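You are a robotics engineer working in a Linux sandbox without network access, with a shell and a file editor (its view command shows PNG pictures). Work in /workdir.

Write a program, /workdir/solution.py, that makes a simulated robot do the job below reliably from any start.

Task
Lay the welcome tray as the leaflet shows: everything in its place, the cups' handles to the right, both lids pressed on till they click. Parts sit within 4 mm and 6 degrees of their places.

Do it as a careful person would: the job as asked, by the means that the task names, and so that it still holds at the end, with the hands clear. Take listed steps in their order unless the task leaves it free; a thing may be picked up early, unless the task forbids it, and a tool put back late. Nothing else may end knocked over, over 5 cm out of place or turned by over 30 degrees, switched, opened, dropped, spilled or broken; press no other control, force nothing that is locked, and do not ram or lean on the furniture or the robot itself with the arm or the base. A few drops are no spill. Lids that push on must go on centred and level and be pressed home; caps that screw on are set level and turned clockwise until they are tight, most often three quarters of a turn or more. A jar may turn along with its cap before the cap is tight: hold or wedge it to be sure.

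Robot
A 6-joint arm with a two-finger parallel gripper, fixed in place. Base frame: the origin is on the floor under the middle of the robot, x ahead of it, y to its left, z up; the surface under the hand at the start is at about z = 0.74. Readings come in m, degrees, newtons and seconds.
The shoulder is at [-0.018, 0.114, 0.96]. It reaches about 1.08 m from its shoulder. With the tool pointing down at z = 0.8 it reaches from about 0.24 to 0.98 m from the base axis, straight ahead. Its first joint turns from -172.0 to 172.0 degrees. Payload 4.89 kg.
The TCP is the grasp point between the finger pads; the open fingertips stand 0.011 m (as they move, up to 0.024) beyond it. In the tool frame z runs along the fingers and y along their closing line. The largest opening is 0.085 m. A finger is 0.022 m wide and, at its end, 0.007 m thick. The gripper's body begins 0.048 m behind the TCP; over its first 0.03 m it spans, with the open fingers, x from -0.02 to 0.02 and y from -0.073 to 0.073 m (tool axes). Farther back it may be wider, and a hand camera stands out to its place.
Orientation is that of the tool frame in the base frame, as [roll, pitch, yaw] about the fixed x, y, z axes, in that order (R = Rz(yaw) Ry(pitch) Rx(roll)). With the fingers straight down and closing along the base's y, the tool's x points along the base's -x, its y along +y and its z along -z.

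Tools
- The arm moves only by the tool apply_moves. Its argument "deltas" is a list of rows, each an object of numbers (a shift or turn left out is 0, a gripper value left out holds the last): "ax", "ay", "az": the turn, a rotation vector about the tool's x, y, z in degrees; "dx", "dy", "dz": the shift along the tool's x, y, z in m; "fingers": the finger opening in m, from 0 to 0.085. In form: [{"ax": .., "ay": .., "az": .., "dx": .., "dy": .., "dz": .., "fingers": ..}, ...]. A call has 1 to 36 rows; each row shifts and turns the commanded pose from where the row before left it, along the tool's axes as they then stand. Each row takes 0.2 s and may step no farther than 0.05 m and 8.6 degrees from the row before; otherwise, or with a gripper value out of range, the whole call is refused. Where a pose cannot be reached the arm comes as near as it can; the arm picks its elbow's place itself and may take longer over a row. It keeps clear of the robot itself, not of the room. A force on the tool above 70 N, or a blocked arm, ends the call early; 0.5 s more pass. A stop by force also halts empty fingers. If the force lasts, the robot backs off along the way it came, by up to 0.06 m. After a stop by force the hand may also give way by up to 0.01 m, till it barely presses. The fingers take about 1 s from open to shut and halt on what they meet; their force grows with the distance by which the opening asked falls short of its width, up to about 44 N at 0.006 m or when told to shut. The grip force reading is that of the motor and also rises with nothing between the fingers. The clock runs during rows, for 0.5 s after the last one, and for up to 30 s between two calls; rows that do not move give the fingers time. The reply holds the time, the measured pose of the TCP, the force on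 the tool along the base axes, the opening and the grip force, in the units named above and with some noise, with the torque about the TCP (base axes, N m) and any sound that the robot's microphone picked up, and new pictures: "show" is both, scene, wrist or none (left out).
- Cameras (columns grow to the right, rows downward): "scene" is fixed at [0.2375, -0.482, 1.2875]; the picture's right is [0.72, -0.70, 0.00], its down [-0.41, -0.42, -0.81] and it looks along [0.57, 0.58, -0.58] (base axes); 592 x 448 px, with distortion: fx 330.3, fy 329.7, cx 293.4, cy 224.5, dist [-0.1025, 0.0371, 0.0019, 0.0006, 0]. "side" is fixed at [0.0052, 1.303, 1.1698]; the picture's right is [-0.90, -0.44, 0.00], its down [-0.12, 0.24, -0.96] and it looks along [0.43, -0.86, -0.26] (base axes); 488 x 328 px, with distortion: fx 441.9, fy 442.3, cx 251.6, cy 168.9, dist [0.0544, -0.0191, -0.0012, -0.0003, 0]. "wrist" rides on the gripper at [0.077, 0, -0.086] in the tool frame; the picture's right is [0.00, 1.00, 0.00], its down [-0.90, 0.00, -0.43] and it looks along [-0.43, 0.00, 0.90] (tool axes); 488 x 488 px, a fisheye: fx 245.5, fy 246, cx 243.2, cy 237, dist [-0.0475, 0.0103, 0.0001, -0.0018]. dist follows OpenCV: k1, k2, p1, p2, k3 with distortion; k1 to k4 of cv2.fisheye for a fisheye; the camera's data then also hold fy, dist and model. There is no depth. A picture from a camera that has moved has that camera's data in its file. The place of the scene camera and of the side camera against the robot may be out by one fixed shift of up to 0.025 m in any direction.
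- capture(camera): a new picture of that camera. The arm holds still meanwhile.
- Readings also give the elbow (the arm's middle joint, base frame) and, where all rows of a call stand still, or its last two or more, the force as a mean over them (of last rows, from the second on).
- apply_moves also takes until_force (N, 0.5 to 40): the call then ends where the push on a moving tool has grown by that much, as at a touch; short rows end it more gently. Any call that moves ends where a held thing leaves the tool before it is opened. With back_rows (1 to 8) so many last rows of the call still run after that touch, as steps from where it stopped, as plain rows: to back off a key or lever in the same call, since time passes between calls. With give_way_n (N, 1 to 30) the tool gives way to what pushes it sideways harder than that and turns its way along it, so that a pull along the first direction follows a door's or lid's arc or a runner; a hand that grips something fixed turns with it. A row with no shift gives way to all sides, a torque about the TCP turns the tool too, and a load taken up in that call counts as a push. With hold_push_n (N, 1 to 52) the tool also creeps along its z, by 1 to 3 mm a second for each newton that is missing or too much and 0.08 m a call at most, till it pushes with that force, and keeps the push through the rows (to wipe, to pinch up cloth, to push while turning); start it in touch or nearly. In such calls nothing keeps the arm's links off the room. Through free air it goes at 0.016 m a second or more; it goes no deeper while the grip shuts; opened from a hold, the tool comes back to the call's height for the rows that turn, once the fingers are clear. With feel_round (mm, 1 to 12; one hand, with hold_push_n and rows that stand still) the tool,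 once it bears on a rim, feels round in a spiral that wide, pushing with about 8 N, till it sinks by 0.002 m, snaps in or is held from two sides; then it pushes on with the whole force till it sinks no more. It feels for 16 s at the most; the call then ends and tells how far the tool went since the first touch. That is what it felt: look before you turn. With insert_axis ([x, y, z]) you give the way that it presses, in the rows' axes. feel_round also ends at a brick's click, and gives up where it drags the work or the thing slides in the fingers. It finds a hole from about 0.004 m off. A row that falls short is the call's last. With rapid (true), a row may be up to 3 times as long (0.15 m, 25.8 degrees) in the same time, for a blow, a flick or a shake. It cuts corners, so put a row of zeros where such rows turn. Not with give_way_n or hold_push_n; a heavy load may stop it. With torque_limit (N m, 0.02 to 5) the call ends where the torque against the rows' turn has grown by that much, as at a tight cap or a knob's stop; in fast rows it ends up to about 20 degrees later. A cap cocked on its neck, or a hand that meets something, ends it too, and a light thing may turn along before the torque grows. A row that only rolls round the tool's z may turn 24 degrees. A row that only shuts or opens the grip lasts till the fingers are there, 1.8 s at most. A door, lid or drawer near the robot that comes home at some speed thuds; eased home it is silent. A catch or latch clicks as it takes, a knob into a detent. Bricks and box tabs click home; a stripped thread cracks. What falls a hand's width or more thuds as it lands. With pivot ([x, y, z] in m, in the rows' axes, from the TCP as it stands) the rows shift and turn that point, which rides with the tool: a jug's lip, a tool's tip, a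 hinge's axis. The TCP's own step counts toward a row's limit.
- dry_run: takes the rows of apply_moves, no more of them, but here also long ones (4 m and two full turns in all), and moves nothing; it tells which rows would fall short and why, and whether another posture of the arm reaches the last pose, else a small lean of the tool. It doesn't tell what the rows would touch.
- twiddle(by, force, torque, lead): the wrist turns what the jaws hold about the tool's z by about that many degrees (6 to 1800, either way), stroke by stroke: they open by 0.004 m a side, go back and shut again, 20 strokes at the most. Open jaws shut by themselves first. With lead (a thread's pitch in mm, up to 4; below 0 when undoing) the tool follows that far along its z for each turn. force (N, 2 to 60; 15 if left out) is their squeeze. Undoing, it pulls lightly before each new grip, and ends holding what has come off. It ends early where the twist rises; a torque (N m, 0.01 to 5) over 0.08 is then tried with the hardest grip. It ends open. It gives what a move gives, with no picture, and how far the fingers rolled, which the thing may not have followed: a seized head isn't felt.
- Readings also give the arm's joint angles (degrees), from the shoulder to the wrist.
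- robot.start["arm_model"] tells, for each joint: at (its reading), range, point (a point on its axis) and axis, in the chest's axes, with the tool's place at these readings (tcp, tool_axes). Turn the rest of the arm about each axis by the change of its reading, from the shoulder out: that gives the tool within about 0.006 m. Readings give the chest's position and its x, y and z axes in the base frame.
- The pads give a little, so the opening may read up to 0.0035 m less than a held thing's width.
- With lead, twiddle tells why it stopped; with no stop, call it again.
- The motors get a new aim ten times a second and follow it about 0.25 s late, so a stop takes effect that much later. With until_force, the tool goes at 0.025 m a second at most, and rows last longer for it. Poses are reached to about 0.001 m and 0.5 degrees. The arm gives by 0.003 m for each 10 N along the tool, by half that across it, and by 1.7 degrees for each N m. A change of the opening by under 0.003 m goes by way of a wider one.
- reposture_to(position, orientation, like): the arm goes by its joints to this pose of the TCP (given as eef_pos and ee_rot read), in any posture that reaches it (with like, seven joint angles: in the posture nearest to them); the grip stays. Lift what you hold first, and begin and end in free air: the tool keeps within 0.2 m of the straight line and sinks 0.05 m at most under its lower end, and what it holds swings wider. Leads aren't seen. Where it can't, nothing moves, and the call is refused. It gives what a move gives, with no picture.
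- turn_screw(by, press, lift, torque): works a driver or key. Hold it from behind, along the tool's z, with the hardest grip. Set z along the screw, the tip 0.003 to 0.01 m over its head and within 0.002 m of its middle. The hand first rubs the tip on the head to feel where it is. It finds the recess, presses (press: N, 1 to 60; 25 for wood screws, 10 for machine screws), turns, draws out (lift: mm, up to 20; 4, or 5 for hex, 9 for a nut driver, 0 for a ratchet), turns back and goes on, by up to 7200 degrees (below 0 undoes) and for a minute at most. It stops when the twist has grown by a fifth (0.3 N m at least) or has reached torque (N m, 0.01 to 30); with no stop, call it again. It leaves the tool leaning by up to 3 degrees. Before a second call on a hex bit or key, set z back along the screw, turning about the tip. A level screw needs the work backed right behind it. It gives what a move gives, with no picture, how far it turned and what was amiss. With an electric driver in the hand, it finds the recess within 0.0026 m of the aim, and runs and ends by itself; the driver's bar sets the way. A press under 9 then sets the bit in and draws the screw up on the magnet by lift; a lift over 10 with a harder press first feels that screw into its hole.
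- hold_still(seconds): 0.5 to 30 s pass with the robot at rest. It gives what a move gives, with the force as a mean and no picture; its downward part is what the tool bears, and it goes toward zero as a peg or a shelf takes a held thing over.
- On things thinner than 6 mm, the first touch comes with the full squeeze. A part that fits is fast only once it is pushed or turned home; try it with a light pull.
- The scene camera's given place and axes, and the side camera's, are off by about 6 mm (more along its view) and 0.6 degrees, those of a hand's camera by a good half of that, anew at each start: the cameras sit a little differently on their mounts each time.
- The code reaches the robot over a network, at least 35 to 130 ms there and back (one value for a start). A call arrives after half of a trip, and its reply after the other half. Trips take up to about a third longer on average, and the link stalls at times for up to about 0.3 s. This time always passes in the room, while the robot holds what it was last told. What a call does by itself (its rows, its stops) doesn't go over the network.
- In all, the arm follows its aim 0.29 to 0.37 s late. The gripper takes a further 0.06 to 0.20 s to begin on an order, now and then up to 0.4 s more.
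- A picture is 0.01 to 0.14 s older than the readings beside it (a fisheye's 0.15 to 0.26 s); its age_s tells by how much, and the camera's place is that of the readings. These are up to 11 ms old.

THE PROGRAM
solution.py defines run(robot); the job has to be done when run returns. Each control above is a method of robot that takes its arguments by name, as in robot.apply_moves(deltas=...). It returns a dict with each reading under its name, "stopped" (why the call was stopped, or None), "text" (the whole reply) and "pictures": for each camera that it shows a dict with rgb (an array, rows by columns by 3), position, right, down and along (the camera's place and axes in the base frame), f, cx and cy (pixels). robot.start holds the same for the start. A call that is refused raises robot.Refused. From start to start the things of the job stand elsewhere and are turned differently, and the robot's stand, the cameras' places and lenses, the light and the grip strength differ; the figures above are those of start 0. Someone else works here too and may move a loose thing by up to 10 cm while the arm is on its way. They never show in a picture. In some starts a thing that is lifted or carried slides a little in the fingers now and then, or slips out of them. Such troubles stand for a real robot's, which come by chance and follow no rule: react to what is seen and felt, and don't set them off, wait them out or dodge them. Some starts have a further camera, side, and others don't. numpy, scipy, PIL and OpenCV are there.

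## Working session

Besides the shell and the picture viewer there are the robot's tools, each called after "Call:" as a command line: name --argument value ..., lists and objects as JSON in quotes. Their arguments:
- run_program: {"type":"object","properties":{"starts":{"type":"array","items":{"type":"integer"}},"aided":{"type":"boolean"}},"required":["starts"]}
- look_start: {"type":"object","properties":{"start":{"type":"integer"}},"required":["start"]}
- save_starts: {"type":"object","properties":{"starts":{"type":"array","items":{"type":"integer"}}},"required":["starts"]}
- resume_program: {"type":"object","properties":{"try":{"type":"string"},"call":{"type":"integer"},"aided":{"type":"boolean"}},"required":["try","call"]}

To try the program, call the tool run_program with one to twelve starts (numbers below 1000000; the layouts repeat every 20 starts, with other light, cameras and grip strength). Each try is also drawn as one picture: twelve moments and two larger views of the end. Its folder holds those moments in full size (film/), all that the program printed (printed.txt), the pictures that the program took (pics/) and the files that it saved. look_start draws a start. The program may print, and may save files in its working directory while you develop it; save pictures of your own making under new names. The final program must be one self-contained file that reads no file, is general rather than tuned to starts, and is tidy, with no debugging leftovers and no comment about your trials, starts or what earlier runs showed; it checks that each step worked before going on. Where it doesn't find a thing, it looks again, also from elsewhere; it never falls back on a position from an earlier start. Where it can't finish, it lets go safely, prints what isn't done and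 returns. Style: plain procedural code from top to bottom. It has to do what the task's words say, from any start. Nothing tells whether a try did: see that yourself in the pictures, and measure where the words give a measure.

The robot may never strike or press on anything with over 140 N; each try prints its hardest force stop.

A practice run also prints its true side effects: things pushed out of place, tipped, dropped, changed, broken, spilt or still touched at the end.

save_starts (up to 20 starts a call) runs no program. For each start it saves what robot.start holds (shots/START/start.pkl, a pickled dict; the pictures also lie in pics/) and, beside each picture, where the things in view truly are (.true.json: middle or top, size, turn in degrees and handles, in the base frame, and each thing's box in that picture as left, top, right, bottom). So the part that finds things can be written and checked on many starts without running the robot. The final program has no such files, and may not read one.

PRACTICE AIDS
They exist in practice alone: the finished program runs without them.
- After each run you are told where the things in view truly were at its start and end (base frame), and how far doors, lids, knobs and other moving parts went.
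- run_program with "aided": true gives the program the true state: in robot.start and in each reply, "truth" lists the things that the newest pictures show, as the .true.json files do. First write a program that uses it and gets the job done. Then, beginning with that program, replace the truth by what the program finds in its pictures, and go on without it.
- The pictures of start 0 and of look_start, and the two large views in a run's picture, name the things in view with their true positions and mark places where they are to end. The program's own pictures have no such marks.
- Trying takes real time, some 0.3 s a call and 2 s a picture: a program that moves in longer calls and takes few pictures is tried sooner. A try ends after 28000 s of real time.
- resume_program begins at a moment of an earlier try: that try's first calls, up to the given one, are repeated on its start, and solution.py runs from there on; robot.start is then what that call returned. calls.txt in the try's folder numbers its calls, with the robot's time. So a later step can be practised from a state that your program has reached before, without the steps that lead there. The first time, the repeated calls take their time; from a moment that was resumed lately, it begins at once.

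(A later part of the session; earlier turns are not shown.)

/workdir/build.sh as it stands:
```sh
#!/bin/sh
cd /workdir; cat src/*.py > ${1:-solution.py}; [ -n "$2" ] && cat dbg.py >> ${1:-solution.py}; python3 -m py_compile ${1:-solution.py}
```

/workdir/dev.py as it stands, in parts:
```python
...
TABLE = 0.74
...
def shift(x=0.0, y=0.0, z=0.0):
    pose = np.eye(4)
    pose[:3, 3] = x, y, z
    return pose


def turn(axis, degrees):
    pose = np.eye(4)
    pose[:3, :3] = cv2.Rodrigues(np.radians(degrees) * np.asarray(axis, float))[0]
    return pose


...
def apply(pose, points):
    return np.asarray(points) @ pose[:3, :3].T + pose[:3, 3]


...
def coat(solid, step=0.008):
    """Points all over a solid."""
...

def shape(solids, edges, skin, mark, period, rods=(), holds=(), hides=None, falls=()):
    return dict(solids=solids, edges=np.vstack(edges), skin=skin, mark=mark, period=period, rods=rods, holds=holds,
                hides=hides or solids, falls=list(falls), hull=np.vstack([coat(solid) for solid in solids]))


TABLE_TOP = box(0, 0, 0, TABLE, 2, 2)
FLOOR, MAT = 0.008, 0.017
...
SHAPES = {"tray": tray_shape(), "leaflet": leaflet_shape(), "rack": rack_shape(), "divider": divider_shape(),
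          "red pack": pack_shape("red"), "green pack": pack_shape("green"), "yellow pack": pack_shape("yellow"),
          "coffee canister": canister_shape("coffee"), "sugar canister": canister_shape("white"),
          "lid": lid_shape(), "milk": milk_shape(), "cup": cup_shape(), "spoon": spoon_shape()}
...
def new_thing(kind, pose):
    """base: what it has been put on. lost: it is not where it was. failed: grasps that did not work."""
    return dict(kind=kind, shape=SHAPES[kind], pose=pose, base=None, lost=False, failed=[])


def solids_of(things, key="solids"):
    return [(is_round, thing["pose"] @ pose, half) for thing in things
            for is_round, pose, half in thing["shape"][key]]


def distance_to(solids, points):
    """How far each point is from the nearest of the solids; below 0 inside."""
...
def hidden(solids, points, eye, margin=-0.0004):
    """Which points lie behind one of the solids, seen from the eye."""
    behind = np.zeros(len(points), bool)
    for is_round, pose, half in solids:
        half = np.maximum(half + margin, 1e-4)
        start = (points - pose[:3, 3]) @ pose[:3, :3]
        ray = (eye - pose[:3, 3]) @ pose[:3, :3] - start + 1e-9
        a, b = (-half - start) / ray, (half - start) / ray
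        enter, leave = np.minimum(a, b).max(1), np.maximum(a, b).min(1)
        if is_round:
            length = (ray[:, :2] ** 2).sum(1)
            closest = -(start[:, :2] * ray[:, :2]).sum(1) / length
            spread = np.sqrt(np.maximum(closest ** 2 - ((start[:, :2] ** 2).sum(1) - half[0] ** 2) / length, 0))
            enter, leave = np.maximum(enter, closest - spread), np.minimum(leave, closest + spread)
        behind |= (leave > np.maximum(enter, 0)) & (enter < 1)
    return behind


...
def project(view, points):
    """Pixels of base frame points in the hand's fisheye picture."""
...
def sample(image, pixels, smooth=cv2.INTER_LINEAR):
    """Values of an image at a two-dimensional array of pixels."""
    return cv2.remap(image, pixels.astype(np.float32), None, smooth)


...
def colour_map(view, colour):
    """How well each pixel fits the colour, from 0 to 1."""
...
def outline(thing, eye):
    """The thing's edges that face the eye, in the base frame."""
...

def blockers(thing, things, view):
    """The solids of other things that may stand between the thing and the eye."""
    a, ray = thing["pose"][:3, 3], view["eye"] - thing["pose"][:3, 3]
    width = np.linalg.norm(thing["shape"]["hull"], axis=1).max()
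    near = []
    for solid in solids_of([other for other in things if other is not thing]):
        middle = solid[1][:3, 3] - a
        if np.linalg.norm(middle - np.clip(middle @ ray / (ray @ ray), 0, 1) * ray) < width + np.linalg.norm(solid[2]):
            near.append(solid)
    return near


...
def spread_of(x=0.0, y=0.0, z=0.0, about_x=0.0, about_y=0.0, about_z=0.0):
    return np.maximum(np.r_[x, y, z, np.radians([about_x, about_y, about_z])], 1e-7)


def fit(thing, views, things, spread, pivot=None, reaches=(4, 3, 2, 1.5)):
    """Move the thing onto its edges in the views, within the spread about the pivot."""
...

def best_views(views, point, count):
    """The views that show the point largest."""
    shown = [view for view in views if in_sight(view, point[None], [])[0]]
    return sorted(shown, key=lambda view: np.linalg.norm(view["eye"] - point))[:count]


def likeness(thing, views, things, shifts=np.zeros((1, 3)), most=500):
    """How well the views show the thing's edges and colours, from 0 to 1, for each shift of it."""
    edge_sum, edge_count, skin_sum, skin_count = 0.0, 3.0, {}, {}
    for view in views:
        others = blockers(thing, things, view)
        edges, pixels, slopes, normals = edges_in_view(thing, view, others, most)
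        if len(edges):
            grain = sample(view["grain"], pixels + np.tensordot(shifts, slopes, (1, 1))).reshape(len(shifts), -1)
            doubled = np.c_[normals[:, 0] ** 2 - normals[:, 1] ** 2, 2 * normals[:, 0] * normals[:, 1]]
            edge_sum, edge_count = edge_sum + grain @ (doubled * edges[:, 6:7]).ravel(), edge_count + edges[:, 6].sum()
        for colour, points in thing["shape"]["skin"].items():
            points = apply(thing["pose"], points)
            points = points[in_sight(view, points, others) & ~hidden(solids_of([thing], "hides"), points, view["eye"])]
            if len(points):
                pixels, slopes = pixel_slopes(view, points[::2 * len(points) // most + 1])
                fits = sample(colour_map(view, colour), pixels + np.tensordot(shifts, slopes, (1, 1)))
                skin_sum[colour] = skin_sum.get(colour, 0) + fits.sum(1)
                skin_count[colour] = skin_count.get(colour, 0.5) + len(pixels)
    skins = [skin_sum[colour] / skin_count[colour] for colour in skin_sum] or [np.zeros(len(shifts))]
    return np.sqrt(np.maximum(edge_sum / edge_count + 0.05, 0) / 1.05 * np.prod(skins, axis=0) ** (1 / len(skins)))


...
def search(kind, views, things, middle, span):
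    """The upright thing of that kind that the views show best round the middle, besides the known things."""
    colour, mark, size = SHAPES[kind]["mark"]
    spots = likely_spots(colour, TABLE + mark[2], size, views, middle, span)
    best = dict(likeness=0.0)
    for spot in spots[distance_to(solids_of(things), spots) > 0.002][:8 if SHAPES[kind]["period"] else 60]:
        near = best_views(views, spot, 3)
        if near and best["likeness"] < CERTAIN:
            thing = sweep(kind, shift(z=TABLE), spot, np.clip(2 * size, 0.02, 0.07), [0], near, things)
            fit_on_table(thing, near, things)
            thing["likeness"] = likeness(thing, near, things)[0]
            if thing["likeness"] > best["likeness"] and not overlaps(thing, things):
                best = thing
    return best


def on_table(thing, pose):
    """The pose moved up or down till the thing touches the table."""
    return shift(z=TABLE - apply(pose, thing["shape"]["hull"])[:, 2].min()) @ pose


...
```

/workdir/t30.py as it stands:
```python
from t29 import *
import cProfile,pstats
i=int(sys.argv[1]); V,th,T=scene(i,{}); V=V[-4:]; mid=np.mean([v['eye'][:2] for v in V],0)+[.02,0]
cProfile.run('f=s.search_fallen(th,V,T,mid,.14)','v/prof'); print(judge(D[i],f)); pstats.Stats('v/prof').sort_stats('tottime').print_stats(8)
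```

```bash
cd /workdir; kill -- -$(cat /tmp/bash_jobs.1000/4298191ae6ea/pid); export OMP_NUM_THREADS=1 OPENBLAS_NUM_THREADS=1; cat > ed.py <<'E'
class F:
    def __init__(s,name): s.p='/workdir/src/'+name+'.py'; s.t=open(s.p).read()
    def rep(s,a,b):
        assert a in s.t,a
        s.t=s.t.replace(a,b); open(s.p,'w').write(s.t); return s
    def between(s,a,b,new):
        i=s.t.index(a); j=s.t.index(b,i) if b else len(s.t)
        s.t=s.t[:i]+new+s.t[j:]; open(s.p,'w').write(s.t); return s
    def fn(s,name,new):
        i=s.t.index('def %s('%name); j=s.t.index('\n\n\n',i) if '\n\n\n' in s.t[i:] else len(s.t.rstrip())
        s.t=s.t[:i]+new.strip('\n')+s.t[j:] if new else s.t[:i]+s.t[j+3:]; open(s.p,'w').write(s.t); return s
E
python3 - <<'E'
from ed import F
f=F('b_models')
f.fn('shape','''
def shape(solids, edges, skin, mark, period, rods=(), holds=(), hides=None, falls=()):
    hull = np.vstack([coat(solid) for solid in solids])
    return dict(solids=solids, edges=np.vstack(edges), skin=skin, mark=mark, period=period, rods=rods, holds=holds,
                hides=hides or solids, falls=list(falls), hull=hull, size=np.linalg.norm(hull, axis=1).max())
''')
f=F('c_vision')
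f.fn('develop','''
def grain_of(tones):
    """Direction (as a doubled angle) and clearness of the edge at each pixel."""
    level = cv2.GaussianBlur(tones[..., 0], (0, 0), 2.0) + 0.15
    dx, dy = (cv2.Sobel(tones, cv2.CV_32F, *order, scale=1 / 8) / level[..., None] for order in ((1, 0), (0, 1)))
    tensor = np.dstack([(dx * dx - dy * dy).sum(2), 2 * (dx * dy).sum(2), (dx * dx + dy * dy).sum(2)])
    tensor = cv2.GaussianBlur(tensor, (0, 0), 0.7)
    return tensor[..., :2] / (tensor[..., 2:] + 0.025 ** 2)


def doubled(normals):
    return np.c_[normals[:, 0] ** 2 - normals[:, 1] ** 2, 2 * normals[:, 0] * normals[:, 1]]


def develop(view, table):
    """Add the pictures that the searches work on: colour against the table's, and edges."""
    rgb = view["rgb"] / table.astype(np.float32)
    red, green, blue = cv2.split(cv2.GaussianBlur(rgb, (0, 0), 0.6))
    light = (red + green + blue) / 3
    view["tint"] = np.log(np.dstack([(red + 0.03) / (green + 0.03), (blue + 0.03) / (green + 0.03), light + 0.03]))
    view["tones"] = np.dstack([light, 1.5 * (red - green), 1.5 * (green - blue)])
    view["hue"] = 2 * (red * 1.08 - blue * 0.8)
    view["grain"] = grain_of(view["tones"])
    view["busy"] = np.minimum(1, 4 * cv2.GaussianBlur(np.linalg.norm(view["grain"], axis=2), (0, 0), 6))
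    return view
''')
f.fn('blockers','''
def blockers(thing, things, view):
    """The solids of other things that may stand between the thing and the eye."""
    others = [other for other in things if other is not thing]
    ray = view["eye"] - thing["pose"][:3, 3]
    places = np.reshape([other["pose"][:3, 3] for other in others], (-1, 3)) - thing["pose"][:3, 3]
    gaps = np.linalg.norm(places - np.clip(places @ ray / (ray @ ray), 0, 1)[:, None] * ray, axis=1)
    return solids_of([other for other, gap in zip(others, gaps) if gap < thing["shape"]["size"] + other["shape"]["size"]])
''')
f=F('b_models')
f.rep('''        half = np.maximum(half + margin, 1e-4)
''','''        if np.linalg.norm(np.cross(pose[:3, 3] - eye, rays), axis=1).min(initial=1) > np.linalg.norm(half + margin):
            continue
        half = np.maximum(half + margin, 1e-4)
''') if 0 else None
f=F('d_find')
f.rep('''            doubled = np.c_[normals[:, 0] ** 2 - normals[:, 1] ** 2, 2 * normals[:, 0] * normals[:, 1]]
            edge_sum, edge_count = edge_sum + grain @ (doubled * edges[:, 6:7]).ravel(), edge_count + edges[:, 6].sum()
''','''            edge_sum += grain @ (doubled(normals) * edges[:, 6:7]).ravel()
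            edge_count += edges[:, 6].sum()
''')
f.fn('sweep','''
def sweep(kind, spot, views, things):
    """The upright thing, turned and shifted to where it best explains the views round the spot."""
    shape = SHAPES[kind]
    mark = shape["mark"][1] * [1, 1, 0]
    size = np.linalg.norm((shape["hull"] - mark)[:, :2], axis=1).max()
    step, span = np.clip(size / 30, 0.002, 0.005), np.clip(2 * shape["mark"][2], 0.02, 0.07)
    shifts = np.stack(np.meshgrid(*[np.arange(-span, span + step / 2, step)] * 2, [0]), -1).reshape(-1, 3)
    best = -1, None
    for yaw in np.arange(0, max(shape["period"], 1), np.clip(np.degrees(0.006 / size), 4, 12)):
        thing = new_thing(kind, shift(*spot[:2], TABLE) @ turn(Z, yaw) @ shift(*-mark))
        scores = likeness(thing, views, things, shifts, most=70)
        if scores.max() > best[0]:
            best = scores.max(), shift(*shifts[scores.argmax()]) @ thing["pose"]
    return new_thing(kind, best[1])
''')
f.rep("sweep(kind, shift(z=TABLE), spot, np.clip(2 * size, 0.02, 0.07), [0], near, things)","sweep(kind, spot, near, things)")
f.between('def on_table(',None,'''# ---------------------------------------------------------------- finding a thing that has fallen

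CELL, LAYER = 0.003, 0.004


def fuse(views, colours, things, middle, count):
    """Level edges and colours as all the views see them in cells over the table, the known things left out."""
    steps = (np.arange(2 * count) - count + 0.5) * CELL / 2
    layers = []
    for height in TABLE + LAYER * np.arange(30):
        cells = np.stack(np.meshgrid(middle[0] + steps, middle[1] + steps, [height]), -1)[:, :, 0]
        total, weight = 0.0, 0.5
        for view in views:
            pixels = project(view, cells)
            seen = sample(view["free"], pixels)[..., None]
            maps = [grain_of(sample(view["tones"], pixels))] + [sample(colour_map(view, c), pixels) for c in colours]
            total, weight = total + seen * np.dstack(maps), weight + seen
        layer = cv2.resize(total / weight, (count, count), interpolation=cv2.INTER_AREA)
        taken = distance_to(solids_of(things), cells[::2, ::2].reshape(-1, 3)) < 0.0015
        layers.append(layer * ~taken.reshape(count, count, 1))
    return np.ascontiguousarray(np.moveaxis(layers, 3, 0))


def match(thing, volume, rim):
    """How well the thing, as seen from above, fits the cells at each shift: up, along y and along x."""
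    eye, count = shift(*thing["pose"][:2, 3], TABLE + 0.5)[:3, 3], volume.shape[2] - 2 * rim

    def add_up(channel, points, weights):
        total = np.zeros((6, count, count), np.float32)
        cells = np.round((points - [0, 0, TABLE]) / [CELL, CELL, LAYER]).astype(int) + [rim, rim, 0]
        for (x, y, z), weight in zip(cells, weights.astype(np.float32)):
            total += weight * volume[channel, z:z + 6, y:y + count, x:x + count]
        return total

    edges = outline(thing, eye)
    edges = edges[::len(edges) // 50 + 1]
    weights = -doubled(edges[:, 3:5]) * edges[:, 6:7]
    weights /= np.linalg.norm(weights, axis=1).sum()
    score = np.maximum(add_up(0, edges[:, :3], weights[:, 0]) + add_up(1, edges[:, :3], weights[:, 1]), 0)
    skins = [apply(thing["pose"], points) for points in thing["shape"]["skin"].values()]
    skins = [points[~hidden(solids_of([thing], "hides"), points, eye)] for points in skins]
    skins = [(channel, points[::len(points) // 16 + 1]) for channel, points in enumerate(skins, 2) if len(points)]
    for channel, points in skins:
        score *= add_up(channel, points, np.ones(len(points)) / len(points)) ** (1 / len(skins))
    return score


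def on_table(thing, pose):
    """The pose moved up or down till the thing touches the table."""
    return shift(z=TABLE - apply(pose, thing["shape"]["hull"])[:, 2].min()) @ pose


def settle(thing, views, things):
    """Fit the thing at any height and tilt; a pose counts for less the more it floats or sinks in."""
    fit(thing, views, things, spread_of(0.01, 0.01, 0.01, 10, 10, 10), shift(*centre_of(thing)), (6, 4, 3, 2, 1.5))
    gap = distance_to(solids_of(things) + [TABLE_TOP], apply(thing["pose"], thing["shape"]["hull"])).min()
    thing["likeness"] = likeness(thing, views, things)[0] - 15 * np.clip(abs(gap) - 0.003, 0, 0.01)


def search_fallen(thing, views, things, middle, span):
    """The thing in whatever pose the views show it best within the span round the middle."""
    shape = thing["shape"]
    things = [other for other in things if np.linalg.norm(other["pose"][:2, 3] - middle) < 2 * span + other["shape"]["size"]]
    size = np.linalg.norm(shape["hull"] - shape["hull"].mean(0), axis=1).max()
    rim, half = int(size / CELL) + 2, int(span / CELL)
    volume = fuse(views, shape["skin"], things, middle, 2 * (half + rim) + 1)
    tries = []
    for rest in [np.eye(4)] + shape["falls"]:
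        peaks = []
        for yaw in np.arange(0, max(shape["period"], 1) if rest[2, 2] > 0.99 else 360, min(12, np.degrees(0.006 / size))):
            pose = on_table(thing, turn(Z, yaw) @ rest @ shift(*-shape["hull"].mean(0)))
            scores = match(dict(thing, pose=pose), volume, rim)
            z, y, x = np.unravel_index(scores.argmax(), scores.shape)
            peaks.append((scores.max(), shift(*middle + CELL * np.array([x - half, y - half]), LAYER * z) @ pose))
        tries += sorted(peaks, key=lambda peak: -peak[0])[:3]
    best = dict(likeness=0.0)
    for _, pose in sorted(tries, key=lambda peak: -peak[0])[:24]:
        found = dict(thing, pose=pose)
        settle(found, views, things)
        if found["likeness"] > best["likeness"]:
            best = found
    return best
''')
f.rep('''def best_views(''','''def centre_of(thing):
    return apply(thing["pose"], thing["shape"]["hull"].mean(0))


def best_views(''')
E
./build.sh dev.py; python3 t30.py 1 | cut -c1-150 | tail -18
```

```text
Traceback (most recent call last):
  File "/workdir/t30.py", line 4, in <module>
    cProfile.run('f=s.search_fallen(th,V,T,mid,.14)','v/prof'); print(judge(D[i],f)); pstats.Stats('v/prof').sort_stats('tottime').print_stats(8)
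    ~~~~~~~~~~~~^^^^^^^^^^^^^^^^^^^^^^^^^^^^^^^^^^^^^^^^^^^^^^
  File "<string>", line 1, in <module>
  File "/workdir/dev.py", line 790, in search_fallen
    scores = match(dict(thing, pose=pose), volume, rim)
  File "/workdir/dev.py", line 757, in match
    score = np.maximum(add_up(0, edges[:, :3], weights[:, 0]) + add_up(1, edges[:, :3], weights[:, 1]), 0)
                       ~~~~~~^^^^^^^^^^^^^^^^^^^^^^^^^^^^^^^^
  File "/workdir/dev.py", line 750, in add_up
    total += weight * volume[channel, z:z + 6, y:y + count, x:x + count]
ValueError: operands could not be broadcast together with shapes (6,93,93) (0,93,93) (6,93,93) 
```

```bash
cd /workdir; ls; wc -l src/*.py; cat build.sh; ps aux | grep python | head
```

```text
__pycache__
build.sh
cal1.py
collect.py
cols.pkl
dbg.py
dev.py
drops.py
ed.py
fitted.pkl
geo.py
harn_drop.py
k0.npy
lib0.py
mont.py
mounts.pkl
pics
runs
shots
show.py
solution.py
src
src_014
start0
stats.py
t1.py
t10.py
t11.py
t12.py
t13.py
t14.py
t15.py
t16.py
t17.py
t18.py
t19.py
t2.py
t20.py
t21.py
t22.py
t23.py
t24.py
t25.py
t26.py
t27.py
t28.py
t29.py
t3.py
t30.py
t4.py
t5.py
t6.py
t7.py
t8.py
t9.py
t_cal.py
t_col.py
t_det.py
t_fit.py
t_plan.py
tomo.py
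v
   64 src/a_head.py
  323 src/b_models.py
  239 src/c_vision.py
  174 src/d_find.py
  172 src/e_arm.py
   49 src/f_survey.py
  244 src/g_handle.py
  127 src/h_run.py
 1392 total
#!/bin/sh
cd /workdir; cat src/*.py > ${1:-solution.py}; [ -n "$2" ] && cat dbg.py >> ${1:-solution.py}; python3 -m py_compile ${1:-solution.py}
agent     5690  0.0  0.0   4320  2636 ?        S    00:12   0:00 grep python
```

```bash
cd /workdir; cat src/a_head.py src/b_models.py
```

```text
"""Lay the welcome tray as the leaflet shows.

Lengths are in m and angles in degrees. A pose is a 4 x 4 matrix in the base frame.
Every thing has its origin in the middle of its foot, with z up through it.
"""
import cv2
import numpy as np
from scipy.spatial.transform import Rotation

TABLE = 0.74
X, Y, Z = np.eye(3)
DOWN = np.diag([-1.0, 1.0, -1.0, 1.0])


# ---------------------------------------------------------------- poses

def shift(x=0.0, y=0.0, z=0.0):
    pose = np.eye(4)
    pose[:3, 3] = x, y, z
    return pose


def turn(axis, degrees):
    pose = np.eye(4)
    pose[:3, :3] = cv2.Rodrigues(np.radians(degrees) * np.asarray(axis, float))[0]
    return pose


def inverse(pose):
    back = np.eye(4)
    back[:3, :3] = pose[:3, :3].T
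    back[:3, 3] = -pose[:3, 3] @ pose[:3, :3]
    return back


def apply(pose, points):
    return np.asarray(points) @ pose[:3, :3].T + pose[:3, 3]


def from_twist(twist):
    """The pose for three shifts and a rotation vector in radians."""
    return shift(*twist[:3]) @ turn(twist[3:], np.degrees(1.0))


def to_twist(pose):
    return np.r_[pose[:3, 3], Rotation.from_matrix(pose[:3, :3]).as_rotvec()]


def unit(vectors):
    return vectors / (np.linalg.norm(vectors, axis=-1, keepdims=True) + 1e-12)


def angle_between(a, b):
    return np.degrees(np.arctan2(np.linalg.norm(np.cross(a, b)), np.dot(a, b)))


def heading(vector):
    return np.degrees(np.arctan2(vector[1], vector[0]))


def wrap(degrees):
    return (degrees + 180.0) % 360.0 - 180.0


# ---------------------------------------------------------------- shapes of the things
#
# solids: boxes and drums, for hiding and for clearance.
# edges:  rows of point, direction, weight, "shows in hue only", side from which it shows.
# skin:   points on the surface, by colour.
# mark:   colour, middle and size of the patch by which the thing is first spotted.
# period: the turn after which it looks the same again, 0 for a round thing.
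# rods:   both ends and the radius of round pieces, whose outline depends on the view.
# holds:  point between the pads, reach of the fingertips past it, width there, turns of the hand.
# hides:  the solids that hide its own edges.

ALL_ROUND = range(0, 360, 15)


def box(x, y, foot, top, half_x, half_y):
    return False, shift(x, y, (foot + top) / 2), np.array([half_x, half_y, (top - foot) / 2])


def drum(foot, top, radius):
    return True, shift(z=(foot + top) / 2), np.array([radius, radius, (top - foot) / 2])


def edge(points, directions, weight=1.0, hue=False, side=0.0):
    rows = np.zeros((len(points), 11))
    rows[:, :3], rows[:, 3:6], rows[:, 6], rows[:, 7], rows[:, 8:] = points, unit(directions), weight, hue, side
    return rows


def line(a, b, step=0.003, **marks):
    a, b = np.array(a, float), np.array(b, float)
    count = max(1, int(np.linalg.norm(b - a) / step))
    return edge(a + (np.arange(count)[:, None] + 1) / (count + 1) * (b - a), b - a, **marks)


def ring(x, y, z, radius, step=0.003, facing=0, stretch=1.0, **marks):
    angles = np.linspace(0, 2 * np.pi, 4 * int(np.pi * radius / step / 2 + 1), endpoint=False)
    out = np.c_[np.cos(angles), np.sin(angles), 0 * angles]
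    scale = [1, stretch, 1]
    return edge(radius * out * scale + [x, y, z], np.cross(Z, out) * scale, side=facing * out, **marks)


def frame(x, y, z, half_x, half_y, facing=0, **marks):
    sides = []
    for out in (X, Y, -X, -Y):
        middle = [x, y, z] + out * [half_x, half_y, 0]
        along = np.cross(Z, out) * [half_x, half_y, 0]
        sides.append(line(middle - along, middle + along, side=facing * out, **marks))
    return np.vstack(sides)


def block(x, y, foot, top, half_x, half_y, **marks):
    posts = [line([x + i * half_x, y + j * half_y, foot], [x + i * half_x, y + j * half_y, top], **marks)
             for i in (-1, 1) for j in (-1, 1)]
    return np.vstack([frame(x, y, top, half_x, half_y, **marks), frame(x, y, foot, half_x, half_y, **marks)] + posts)


def coat(solid, step=0.008):
    """Points all over a solid."""
    is_round, pose, half = solid
    spans = [np.linspace(-1, 1, 2 * int(h / step + 1) + 1)[1::2] * h for h in half]
    points = []
    for axis in (2,) if is_round else (0, 1, 2):
        faces = list(spans)
        faces[axis] = [-half[axis], half[axis]]
        points.append(np.stack(np.meshgrid(*faces), -1).reshape(-1, 3))
    if is_round:
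        points = [points[0][np.hypot(points[0][:, 0], points[0][:, 1]) < 0.9 * half[0]]]
        points += [ring(0, 0, z, half[0], step)[:, :3] for z in spans[2]]
    return apply(pose, np.vstack(points))


def dots(*edges):
    return np.vstack(edges)[:, :3]


def moved_edges(pose, edges):
    return np.c_[apply(pose, edges[:, :3]), edges[:, 3:6] @ pose[:3, :3].T, edges[:, 6:8], edges[:, 8:] @ pose[:3, :3].T]


def tilted(tilts, sides=(0,)):
    """Turns that tip a thing over by the tilts, with its side of that heading up."""
    return [turn(Y, -tilt) @ turn(Z, -side) for tilt in tilts for side in sides]


def shape(solids, edges, skin, mark, period, rods=(), holds=(), hides=None, falls=()):
    hull = np.vstack([coat(solid) for solid in solids])
    return dict(solids=solids, edges=np.vstack(edges), skin=skin, mark=mark, period=period, rods=rods, holds=holds,
                hides=hides or solids, falls=list(falls), hull=hull, size=np.linalg.norm(hull, axis=1).max())


TABLE_TOP = box(0, 0, 0, TABLE, 2, 2)
FLOOR, MAT = 0.008, 0.017
CANISTER_WELLS = [(0.050, 0.090), (0.135, 0.090)]
MILK_WELLS = [(-0.135, 0.017), (-0.045, 0.017), (0.045, 0.017), (0.135, 0.017)]
CUP_WELLS = [(-0.135, -0.075), (0.040, -0.075)]
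RACK_WELL = (-0.088, 0.090)
SPOON_RESTS = [(-0.040, -0.0673), (0.140, -0.0673)]


def cradle(x, y, seat):
    """The bar and the two posts that hold a spoon's handle."""
    return [box(x, y, 0, seat, 0.0116, 0.003)] + [box(x + dx, y, 0, seat + 0.005, 0.0022, 0.003) for dx in (-0.0094, 0.0094)]


def tray_shape():
    wells = ([(*w, 0.025) for w in CANISTER_WELLS] + [(*w, 0.017) for w in MILK_WELLS]
             + [(*w, 0.0305) for w in CUP_WELLS])
    edges = [frame(0, 0, 0.027, 0.19, 0.135, facing=-1, step=0.008, weight=0.1)]
    for z, facing in ((MAT, 1), (FLOOR, -1)):
        edges += [ring(x, y, z, r, 0.004, facing, hue=True) for x, y, r in wells]
        edges.append(frame(*RACK_WELL, z, 0.08, 0.03, facing, step=0.004, hue=True))
    floors = dots(frame(*RACK_WELL, 0.012, 0.07, 0.02, step=0.02),
                  *[ring(x, y, 0.012, r - 0.009, 0.015) for x, y, r in wells])
    mat = dots(frame(*RACK_WELL, MAT, 0.088, 0.037, step=0.02), frame(0, 0, MAT, 0.177, 0.122, step=0.03),
               *[ring(x, y, MAT, r + 0.008, 0.02) for x, y, r in wells])
    rim = [box(0, s * 0.132, 0, 0.027, 0.19, 0.003) for s in (-1, 1)]
    rim += [box(s * 0.187, 0, 0, 0.027, 0.003, 0.135) for s in (-1, 1)]
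    cradles = []
    for x, y in [(x, y + dy) for x, y in SPOON_RESTS for dy in (0.003, -0.045)]:
        cradles += cradle(x, y, 0.0215)
        edges += [frame(x + dx, y, 0.0265, 0.0022, 0.003, step=0.002) for dx in (-0.0094, 0.0094)]
        edges += [frame(x, y, MAT, 0.0116, 0.003, facing=1), frame(x, y, 0.0215, 0.0072, 0.003)]
    return shape([box(0, 0, 0, MAT, 0.19, 0.135)] + rim + cradles, edges, dict(mat=mat, walnut=floors),
                 ("mat", MAT * Z, 0.07), 360, hides=rim + cradles)


def leaflet_shape():
    board = shift(z=0.134) @ turn(X, 60)
    edges = [frame(0, 0, 0, 0.21, 0.1485, step=0.012), frame(0.125, -0.104, 0, 0.048, 0.035, step=0.005)]
    dark = dots(frame(0.125, -0.104, 0, 0.044, 0.031, step=0.01), frame(-0.025, -0.1, 0, 0.04, 0.01, step=0.01))
    paper = dots(frame(0, 0, 0, 0.205, 0.143, step=0.03), frame(0.125, -0.1, 0, 0.06, 0.043, step=0.02))
    tent = False, board @ shift(z=-0.06), np.array([0.21, 0.1485, 0.06])
    return shape([tent], [moved_edges(board, np.vstack(edges))], dict(mat=apply(board, dark), white=apply(board, paper)),
                 ("mat", apply(board, [0.125, -0.104, 0]), 0.02), 360)


def rack_shape():
    walls = [box(0, s * 0.026, 0, 0.036, 0.079, 0.003) for s in (-1, 1)]
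    walls += [box(s * 0.076, 0, 0, 0.036, 0.003, 0.029) for s in (-1, 1)]
    inner = frame(0, 0, 0.036, 0.073, 0.023)
    edges = [block(0, 0, 0, 0.036, 0.079, 0.029), inner[np.abs(np.abs(inner[:, 0]) - 0.025) > 0.003]]
    for x, y in [(x, y) for x in (-0.025, 0.025) for y in (-0.0245, 0.0245)]:
        notch = frame(x, y, 0.036, 0.0027, 0.0015, step=0.001)
        edges.append(notch[np.abs(notch[:, 1]) > 0.0231])
    skin = dots(frame(0, 0, 0.036, 0.0765, 0.0272, step=0.004), *[frame(0, 0, z, 0.079, 0.029, step=0.012) for z in (0.012, 0.026)])
    holds = [((x, 0, 0.03), 0.008, 0.058, (0, 180)) for x in (0, -0.015, 0.015, -0.03, 0.03)]
    holds += [((0, y, 0.027), 0.01, 0.006, (0, 180)) for y in (-0.026, 0.026)]
    return shape(walls + [box(0, 0, 0, 0.004, 0.079, 0.029)], edges, dict(wood=skin), ("wood", 0.025 * Z, 0.025), 180, holds=holds,
                 falls=tilted((25, 90, 180), [90]) + tilted([12]))


def divider_shape():
    body = box(0, 0, 0, 0.054, 0.002, 0.025)
    edges = [line([x, -0.021, z], [x, 0.021, z]) for x in (-0.002, 0.002) for z in (0, 0.054)]
    edges += [line([x, y, 0.004], [x, y, 0.05]) for x in (-0.002, 0.002) for y in (-0.025, 0.025)]
    corners = [(np.array([-0.002, y, z]), np.array([0.002, y, z]), 0.004) for y in (-0.021, 0.021) for z in (0.004, 0.05)]
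    edgeways = [((x, 0, 0.047), 0.004, 0.05, (0, 180)) for x in (-0.003, 0.003, -0.006, 0.006)]
    cross = [box(0, 0, 0.004, 0.05, 0.002, 0.025), box(0, 0, 0, 0.054, 0.002, 0.021)]
    return shape([body], edges, dict(brown=coat(body)), ("brown", 0.035 * Z, 0.008), 180, corners,
                 [((0, 0, 0.046), 0.008, 0.004, (90, 270))] + edgeways, cross,
                 tilted((22, 45, 68, 90)) + tilted([90], (22, 45, 68, 90)) + tilted((30, 60), [90]) + tilted([70], [20]))


def pack_shape(colour):
    carton = box(0, 0, 0.0003, 0.0717, 0.0206, 0.0206)
    leaf = np.array([(8, 39.5), (-2, 35.7), (-8.3, 30.7), (-10.2, 24.5), (-8, 19.2), (-2, 20.2), (3.5, 25), (6, 32), (8, 39.5)])
    plain = [(x, z) for x in (-14, 14) for z in (4, 20, 24, 32, 40)] + [(-4, 43), (0, 43), (4, 43), (0, 4), (0, 15), (0, 69)]
    leaf, plain = (np.insert(points, 1, -20.6, axis=1) / 1000 for points in (leaf, np.array(plain, float)))
    sides = [turn(Z, angle) for angle in range(0, 360, 90)]
    edges = [block(0, 0, 0.0003, 0.0717, 0.0206, 0.0206)]
    edges += [moved_edges(side, line(a, b, side=-Y)) for side in sides for a, b in zip(leaf, leaf[1:])]
    skin = np.vstack([apply(side, plain) for side in sides] + [dots(frame(0, 0, z, 0.014, 0.014, step=0.007)) for z in (0, 0.072)])
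    return shape([box(0, 0, 0, 0.072, 0.021, 0.021)], edges, {colour: skin}, (colour, 0.05 * Z, 0.012), 90,
                 holds=[((0, 0, 0.056), 0.014, 0.042, range(0, 360, 90))], hides=[carton], falls=tilted((25, 55, 90, 120)))


def canister_shape(colour):
    body = drum(0, 0.06, 0.024)
    edges = [ring(0, 0, 0.06, 0.0238), ring(0, 0, 0.06, 0.0206), ring(0, 0, 0, 0.0235, weight=0.3)]
    return shape([body], edges, {colour: coat(body, 0.01)}, (colour, 0.045 * Z, 0.012), 0,
                 [(0.003 * Z, 0.058 * Z, 0.024)], [((0, 0, 0.042), 0.014, 0.048, ALL_ROUND)], falls=tilted((25, 55, 90, 120, 180)))


def lid_shape():
    solids = [drum(0, 0.008, 0.0205), drum(0.008, 0.0135, 0.0245), drum(0.0135, 0.026, 0.0075)]
    edges = [ring(0, 0, 0.0135, 0.0245, facing=-1), ring(0, 0, 0.008, 0.0245, facing=1), ring(0, 0, 0.026, 0.0075, 0.002)]
    return shape(solids, edges, dict(wood=coat(solids[1])), ("wood", 0.014 * Z, 0.012), 0,
                 [(0.015 * Z, 0.025 * Z, 0.0078)], [((0, 0, 0.022), 0.006, 0.016, ALL_ROUND)], falls=tilted((25, 55, 90, 150, 180)))


def milk_shape():
    solids = [drum(0, 0.027, 0.016), drum(0.027, 0.028, 0.0184)]
    edges = [ring(0, 0, 0.028, 0.0184, 0.002), ring(0, 0, 0.028, 0.0142, 0.002), ring(0, 0, 0, 0.0155, weight=0.2)]
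    skin = dict(blue=dots(ring(0, 0, 0.028, 0.0163)), white=np.vstack([coat(solids[0]), dots(ring(0, 0, 0.028, 0.011))]))
    return shape(solids, edges, skin, ("blue", 0.028 * Z, 0.014), 0,
                 [(0.002 * Z, 0.025 * Z, 0.016)], [((0, 0, 0.0265), bite, 0.0368, ALL_ROUND) for bite in (0.0135, 0.008)],
                 falls=tilted((25, 55, 84, 150, 180)))


def cup_shape():
    body, handle = drum(0, 0.072, 0.0297), box(0.0425, 0, 0.02, 0.063, 0.014, 0.004)
    bow = np.array([(31, 0, 59.5), (43, 0, 59.3), (49.5, 0, 55), (52, 0, 48), (52, 0, 35), (47.5, 0, 27), (31, 0, 23.5)]) / 1000
    edges = [ring(0, 0, 0.072, 0.0297), ring(0, 0, 0.072, 0.027), ring(0, 0, 0.002, 0.028, weight=0.2)]
    wall = dots(*[ring(0, 0, z, 0.0297, 0.012) for z in (0.012, 0.036, 0.06)], ring(0, 0, 0.072, 0.0283, 0.012),
                *[line(a, b, 0.002) for a, b in zip(bow, bow[1:])])
    rods = [(0.008 * Z, 0.07 * Z, 0.0297)] + [(a, b, 0.0037) for a, b in zip(bow, bow[1:])]
    return shape([body, handle], edges, dict(teal=wall, glaze=dots(ring(0, 0, 0.072, 0.018, 0.01))),
                 ("teal", 0.04 * Z, 0.018), 360, rods, [((0, 0, 0.054), 0.014, 0.059, ALL_ROUND)], [body],
                 tilted([90], range(-120, 121, 40)) + tilted([25], range(0, 360, 90)) + tilted([180]))


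def spoon_shape():
    handle, bowl = box(0, -0.0225, 0, 0.009, 0.006, 0.0345), box(0, 0.04, 0.001, 0.007, 0.011, 0.017)
    edges = [frame(0, -0.0225, 0.0085, 0.0057, 0.0342, facing=-1), frame(0, -0.0225, 0.0005, 0.0057, 0.0342, facing=1),
             ring(0, 0.0398, 0.007, 0.0117, stretch=1.4, weight=0.5)]
    skin = dict(wood=dots(frame(0, -0.0225, 0.009, 0.003, 0.031, step=0.006)),
                steel=dots(ring(0, 0.04, 0.007, 0.007, stretch=1.4)))
    holds = [((0, y, 0.005), bite, 0.012, (90, 270)) for bite in (0.005, 0.003) for y in (-0.021, -0.026, -0.016)]
    return shape([handle, bowl], edges, skin, ("wood", np.array([0, -0.0225, 0.009]), 0.008), 360, holds=holds, hides=[handle],
                 falls=tilted((35, 90, 145), (0, 180)) + tilted([180]) + tilted((12, 168), (90, 270)))


def stand_shape(solids, part, slots, period):
    """A stand is found together with the two parts in its slots."""
    _, pose, half = solids[0]
    edges = [block(0, 0, 0, 2 * half[2], half[0], half[1])] + [moved_edges(slot, part["edges"]) for slot in slots]
    skin = {colour: np.vstack([apply(slot, points) for slot in slots]) for colour, points in part["skin"].items()}
    skin["wood"] = np.vstack([coat(solids[0], 0.012), skin.get("wood", np.zeros((0, 3)))])
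    hides = [(False, slot @ pose, half) for slot in slots for _, pose, half in part["hides"]]
    return dict(shape(solids, edges, skin, ("wood", 2 * half[2] * Z, 0.02), period, hides=solids[:1] + hides), slots=slots)


SHAPES = {"tray": tray_shape(), "leaflet": leaflet_shape(), "rack": rack_shape(), "divider": divider_shape(),
          "red pack": pack_shape("red"), "green pack": pack_shape("green"), "yellow pack": pack_shape("yellow"),
          "coffee canister": canister_shape("coffee"), "sugar canister": canister_shape("white"),
          "lid": lid_shape(), "milk": milk_shape(), "cup": cup_shape(), "spoon": spoon_shape()}
SHAPES["divider stand"] = stand_shape([box(0, 0, 0, 0.016, 0.045, 0.032)], SHAPES["divider"],
                                      [shift(x, 0, 0.004) for x in (-0.024, 0.024)], 180)
SHAPES["spoon stand"] = stand_shape([box(0, 0, 0, 0.004, 0.0355, 0.0335)] + [solid for x in (-0.022, 0.022) for y in (-0.024, 0.024) for solid in cradle(x, y, 0.01)],
                                    SHAPES["spoon"], [shift(x, 0.021, 0.01) for x in (-0.022, 0.022)], 360)


def new_thing(kind, pose):
    """base: what it has been put on. lost: it is not where it was. failed: grasps that did not work."""
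    return dict(kind=kind, shape=SHAPES[kind], pose=pose, base=None, lost=False, failed=[])


def solids_of(things, key="solids"):
    return [(is_round, thing["pose"] @ pose, half) for thing in things
            for is_round, pose, half in thing["shape"][key]]


def distance_to(solids, points):
    """How far each point is from the nearest of the solids; below 0 inside."""
    nearest = np.ones(len(points))
    for is_round, pose, half in solids:
        gaps = np.abs((points - pose[:3, 3]) @ pose[:3, :3])
        gaps = np.c_[np.hypot(gaps[:, 0], gaps[:, 1]), gaps[:, 2]] - half[1:] if is_round else gaps - half
        nearest = np.minimum(nearest, np.linalg.norm(np.maximum(gaps, 0), axis=1) + np.minimum(gaps.max(1), 0))
    return nearest


def hidden(solids, points, eye, margin=-0.0004):
    """Which points lie behind one of the solids, seen from the eye."""
    behind = np.zeros(len(points), bool)
    for is_round, pose, half in solids:
        half = np.maximum(half + margin, 1e-4)
        start = (points - pose[:3, 3]) @ pose[:3, :3]
        ray = (eye - pose[:3, 3]) @ pose[:3, :3] - start + 1e-9
        a, b = (-half - start) / ray, (half - start) / ray
        enter, leave = np.minimum(a, b).max(1), np.maximum(a, b).min(1)
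        if is_round:
            length = (ray[:, :2] ** 2).sum(1)
            closest = -(start[:, :2] * ray[:, :2]).sum(1) / length
            spread = np.sqrt(np.maximum(closest ** 2 - ((start[:, :2] ** 2).sum(1) - half[0] ** 2) / length, 0))
            enter, leave = np.maximum(enter, closest - spread), np.minimum(leave, closest + spread)
        behind |= (leave > np.maximum(enter, 0)) & (enter < 1)
    return behind


# ---------------------------------------------------------------- shape of the hand

CAMERA = shift(0.077, 0, -0.086) @ turn(Y, -25.55) @ turn(Z, 90)


def fingertip(opening):
    """How far the fingertips stand beyond the TCP."""
    return np.interp(opening, [0, 0.02, 0.04, 0.06, 0.075, 0.085], [0.0239, 0.0241, 0.0227, 0.0188, 0.0146, 0.0112])


def finger_links(opening):
    """One finger as bars in the tool frame: both ends as (y, z), radius, half width along x."""
    y, z = opening / 2, fingertip(opening)
    knuckle = [np.interp(opening, [0, 0.045, 0.085], values) for values in ([0.056, 0.063, 0.066], [-0.064, -0.08, -0.098])]
    return [((y + 0.0035, z - 0.0035), (y + 0.0035, z - 0.036), 0.0035, 0.011),
            ((y + 0.008, z - 0.013), (y + 0.008, z - 0.04), 0.004, 0.009),
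            ((y + 0.007, z - 0.043), (0.0127, -0.076), 0.007, 0.0195),
            ((y + 0.025, z - 0.049), knuckle, 0.007, 0.0135),
            ((y + 0.009, z - 0.043), (y + 0.025, z - 0.049), 0.007, 0.0135)]


def hand_solids(opening):
    solids = [box(0, 0, -0.1, -0.05, 0.02, 0.024), box(0, 0, -0.1, -0.06, 0.02, 0.036)]
    for side in (-1, 1):
        for a, b, radius, width in finger_links(opening):
            a, b = np.array([0, side * a[0], a[1]]), np.array([0, side * b[0], b[1]])
            pose = shift(*(a + b) / 2) @ turn(X, np.degrees(np.arctan2(a[1] - b[1], b[2] - a[2])))
            solids.append((False, pose, np.array([width, radius, np.linalg.norm(b - a) / 2 + radius])))
    return solids


def hand_balls(opening):
    """The hand as balls in the tool frame: x, y, z, radius. The finger pads come first."""
    balls = []
    for a, b, radius, width in finger_links(opening):
        for y, z in np.linspace(a, b, 6):
            balls += [(x, side * y, z, radius) for side in (-1, 1) for x in np.linspace(radius - width, width - radius, 3)]
    balls += [(x, y, -0.06, 0.012) for x in (-0.009, 0.009) for y in (-0.018, 0, 0.018)]
    balls += [(0, 0, z, 0.042) for z in (-0.11, -0.14, -0.17, -0.2)] + [(0, 0, -0.242, 0.06)]
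    balls += [(-0.04, 0, -0.1, 0.022), (0.055, 0, -0.112, 0.015), (0.082, 0, -0.098, 0.026)]
    return np.array(balls)
```

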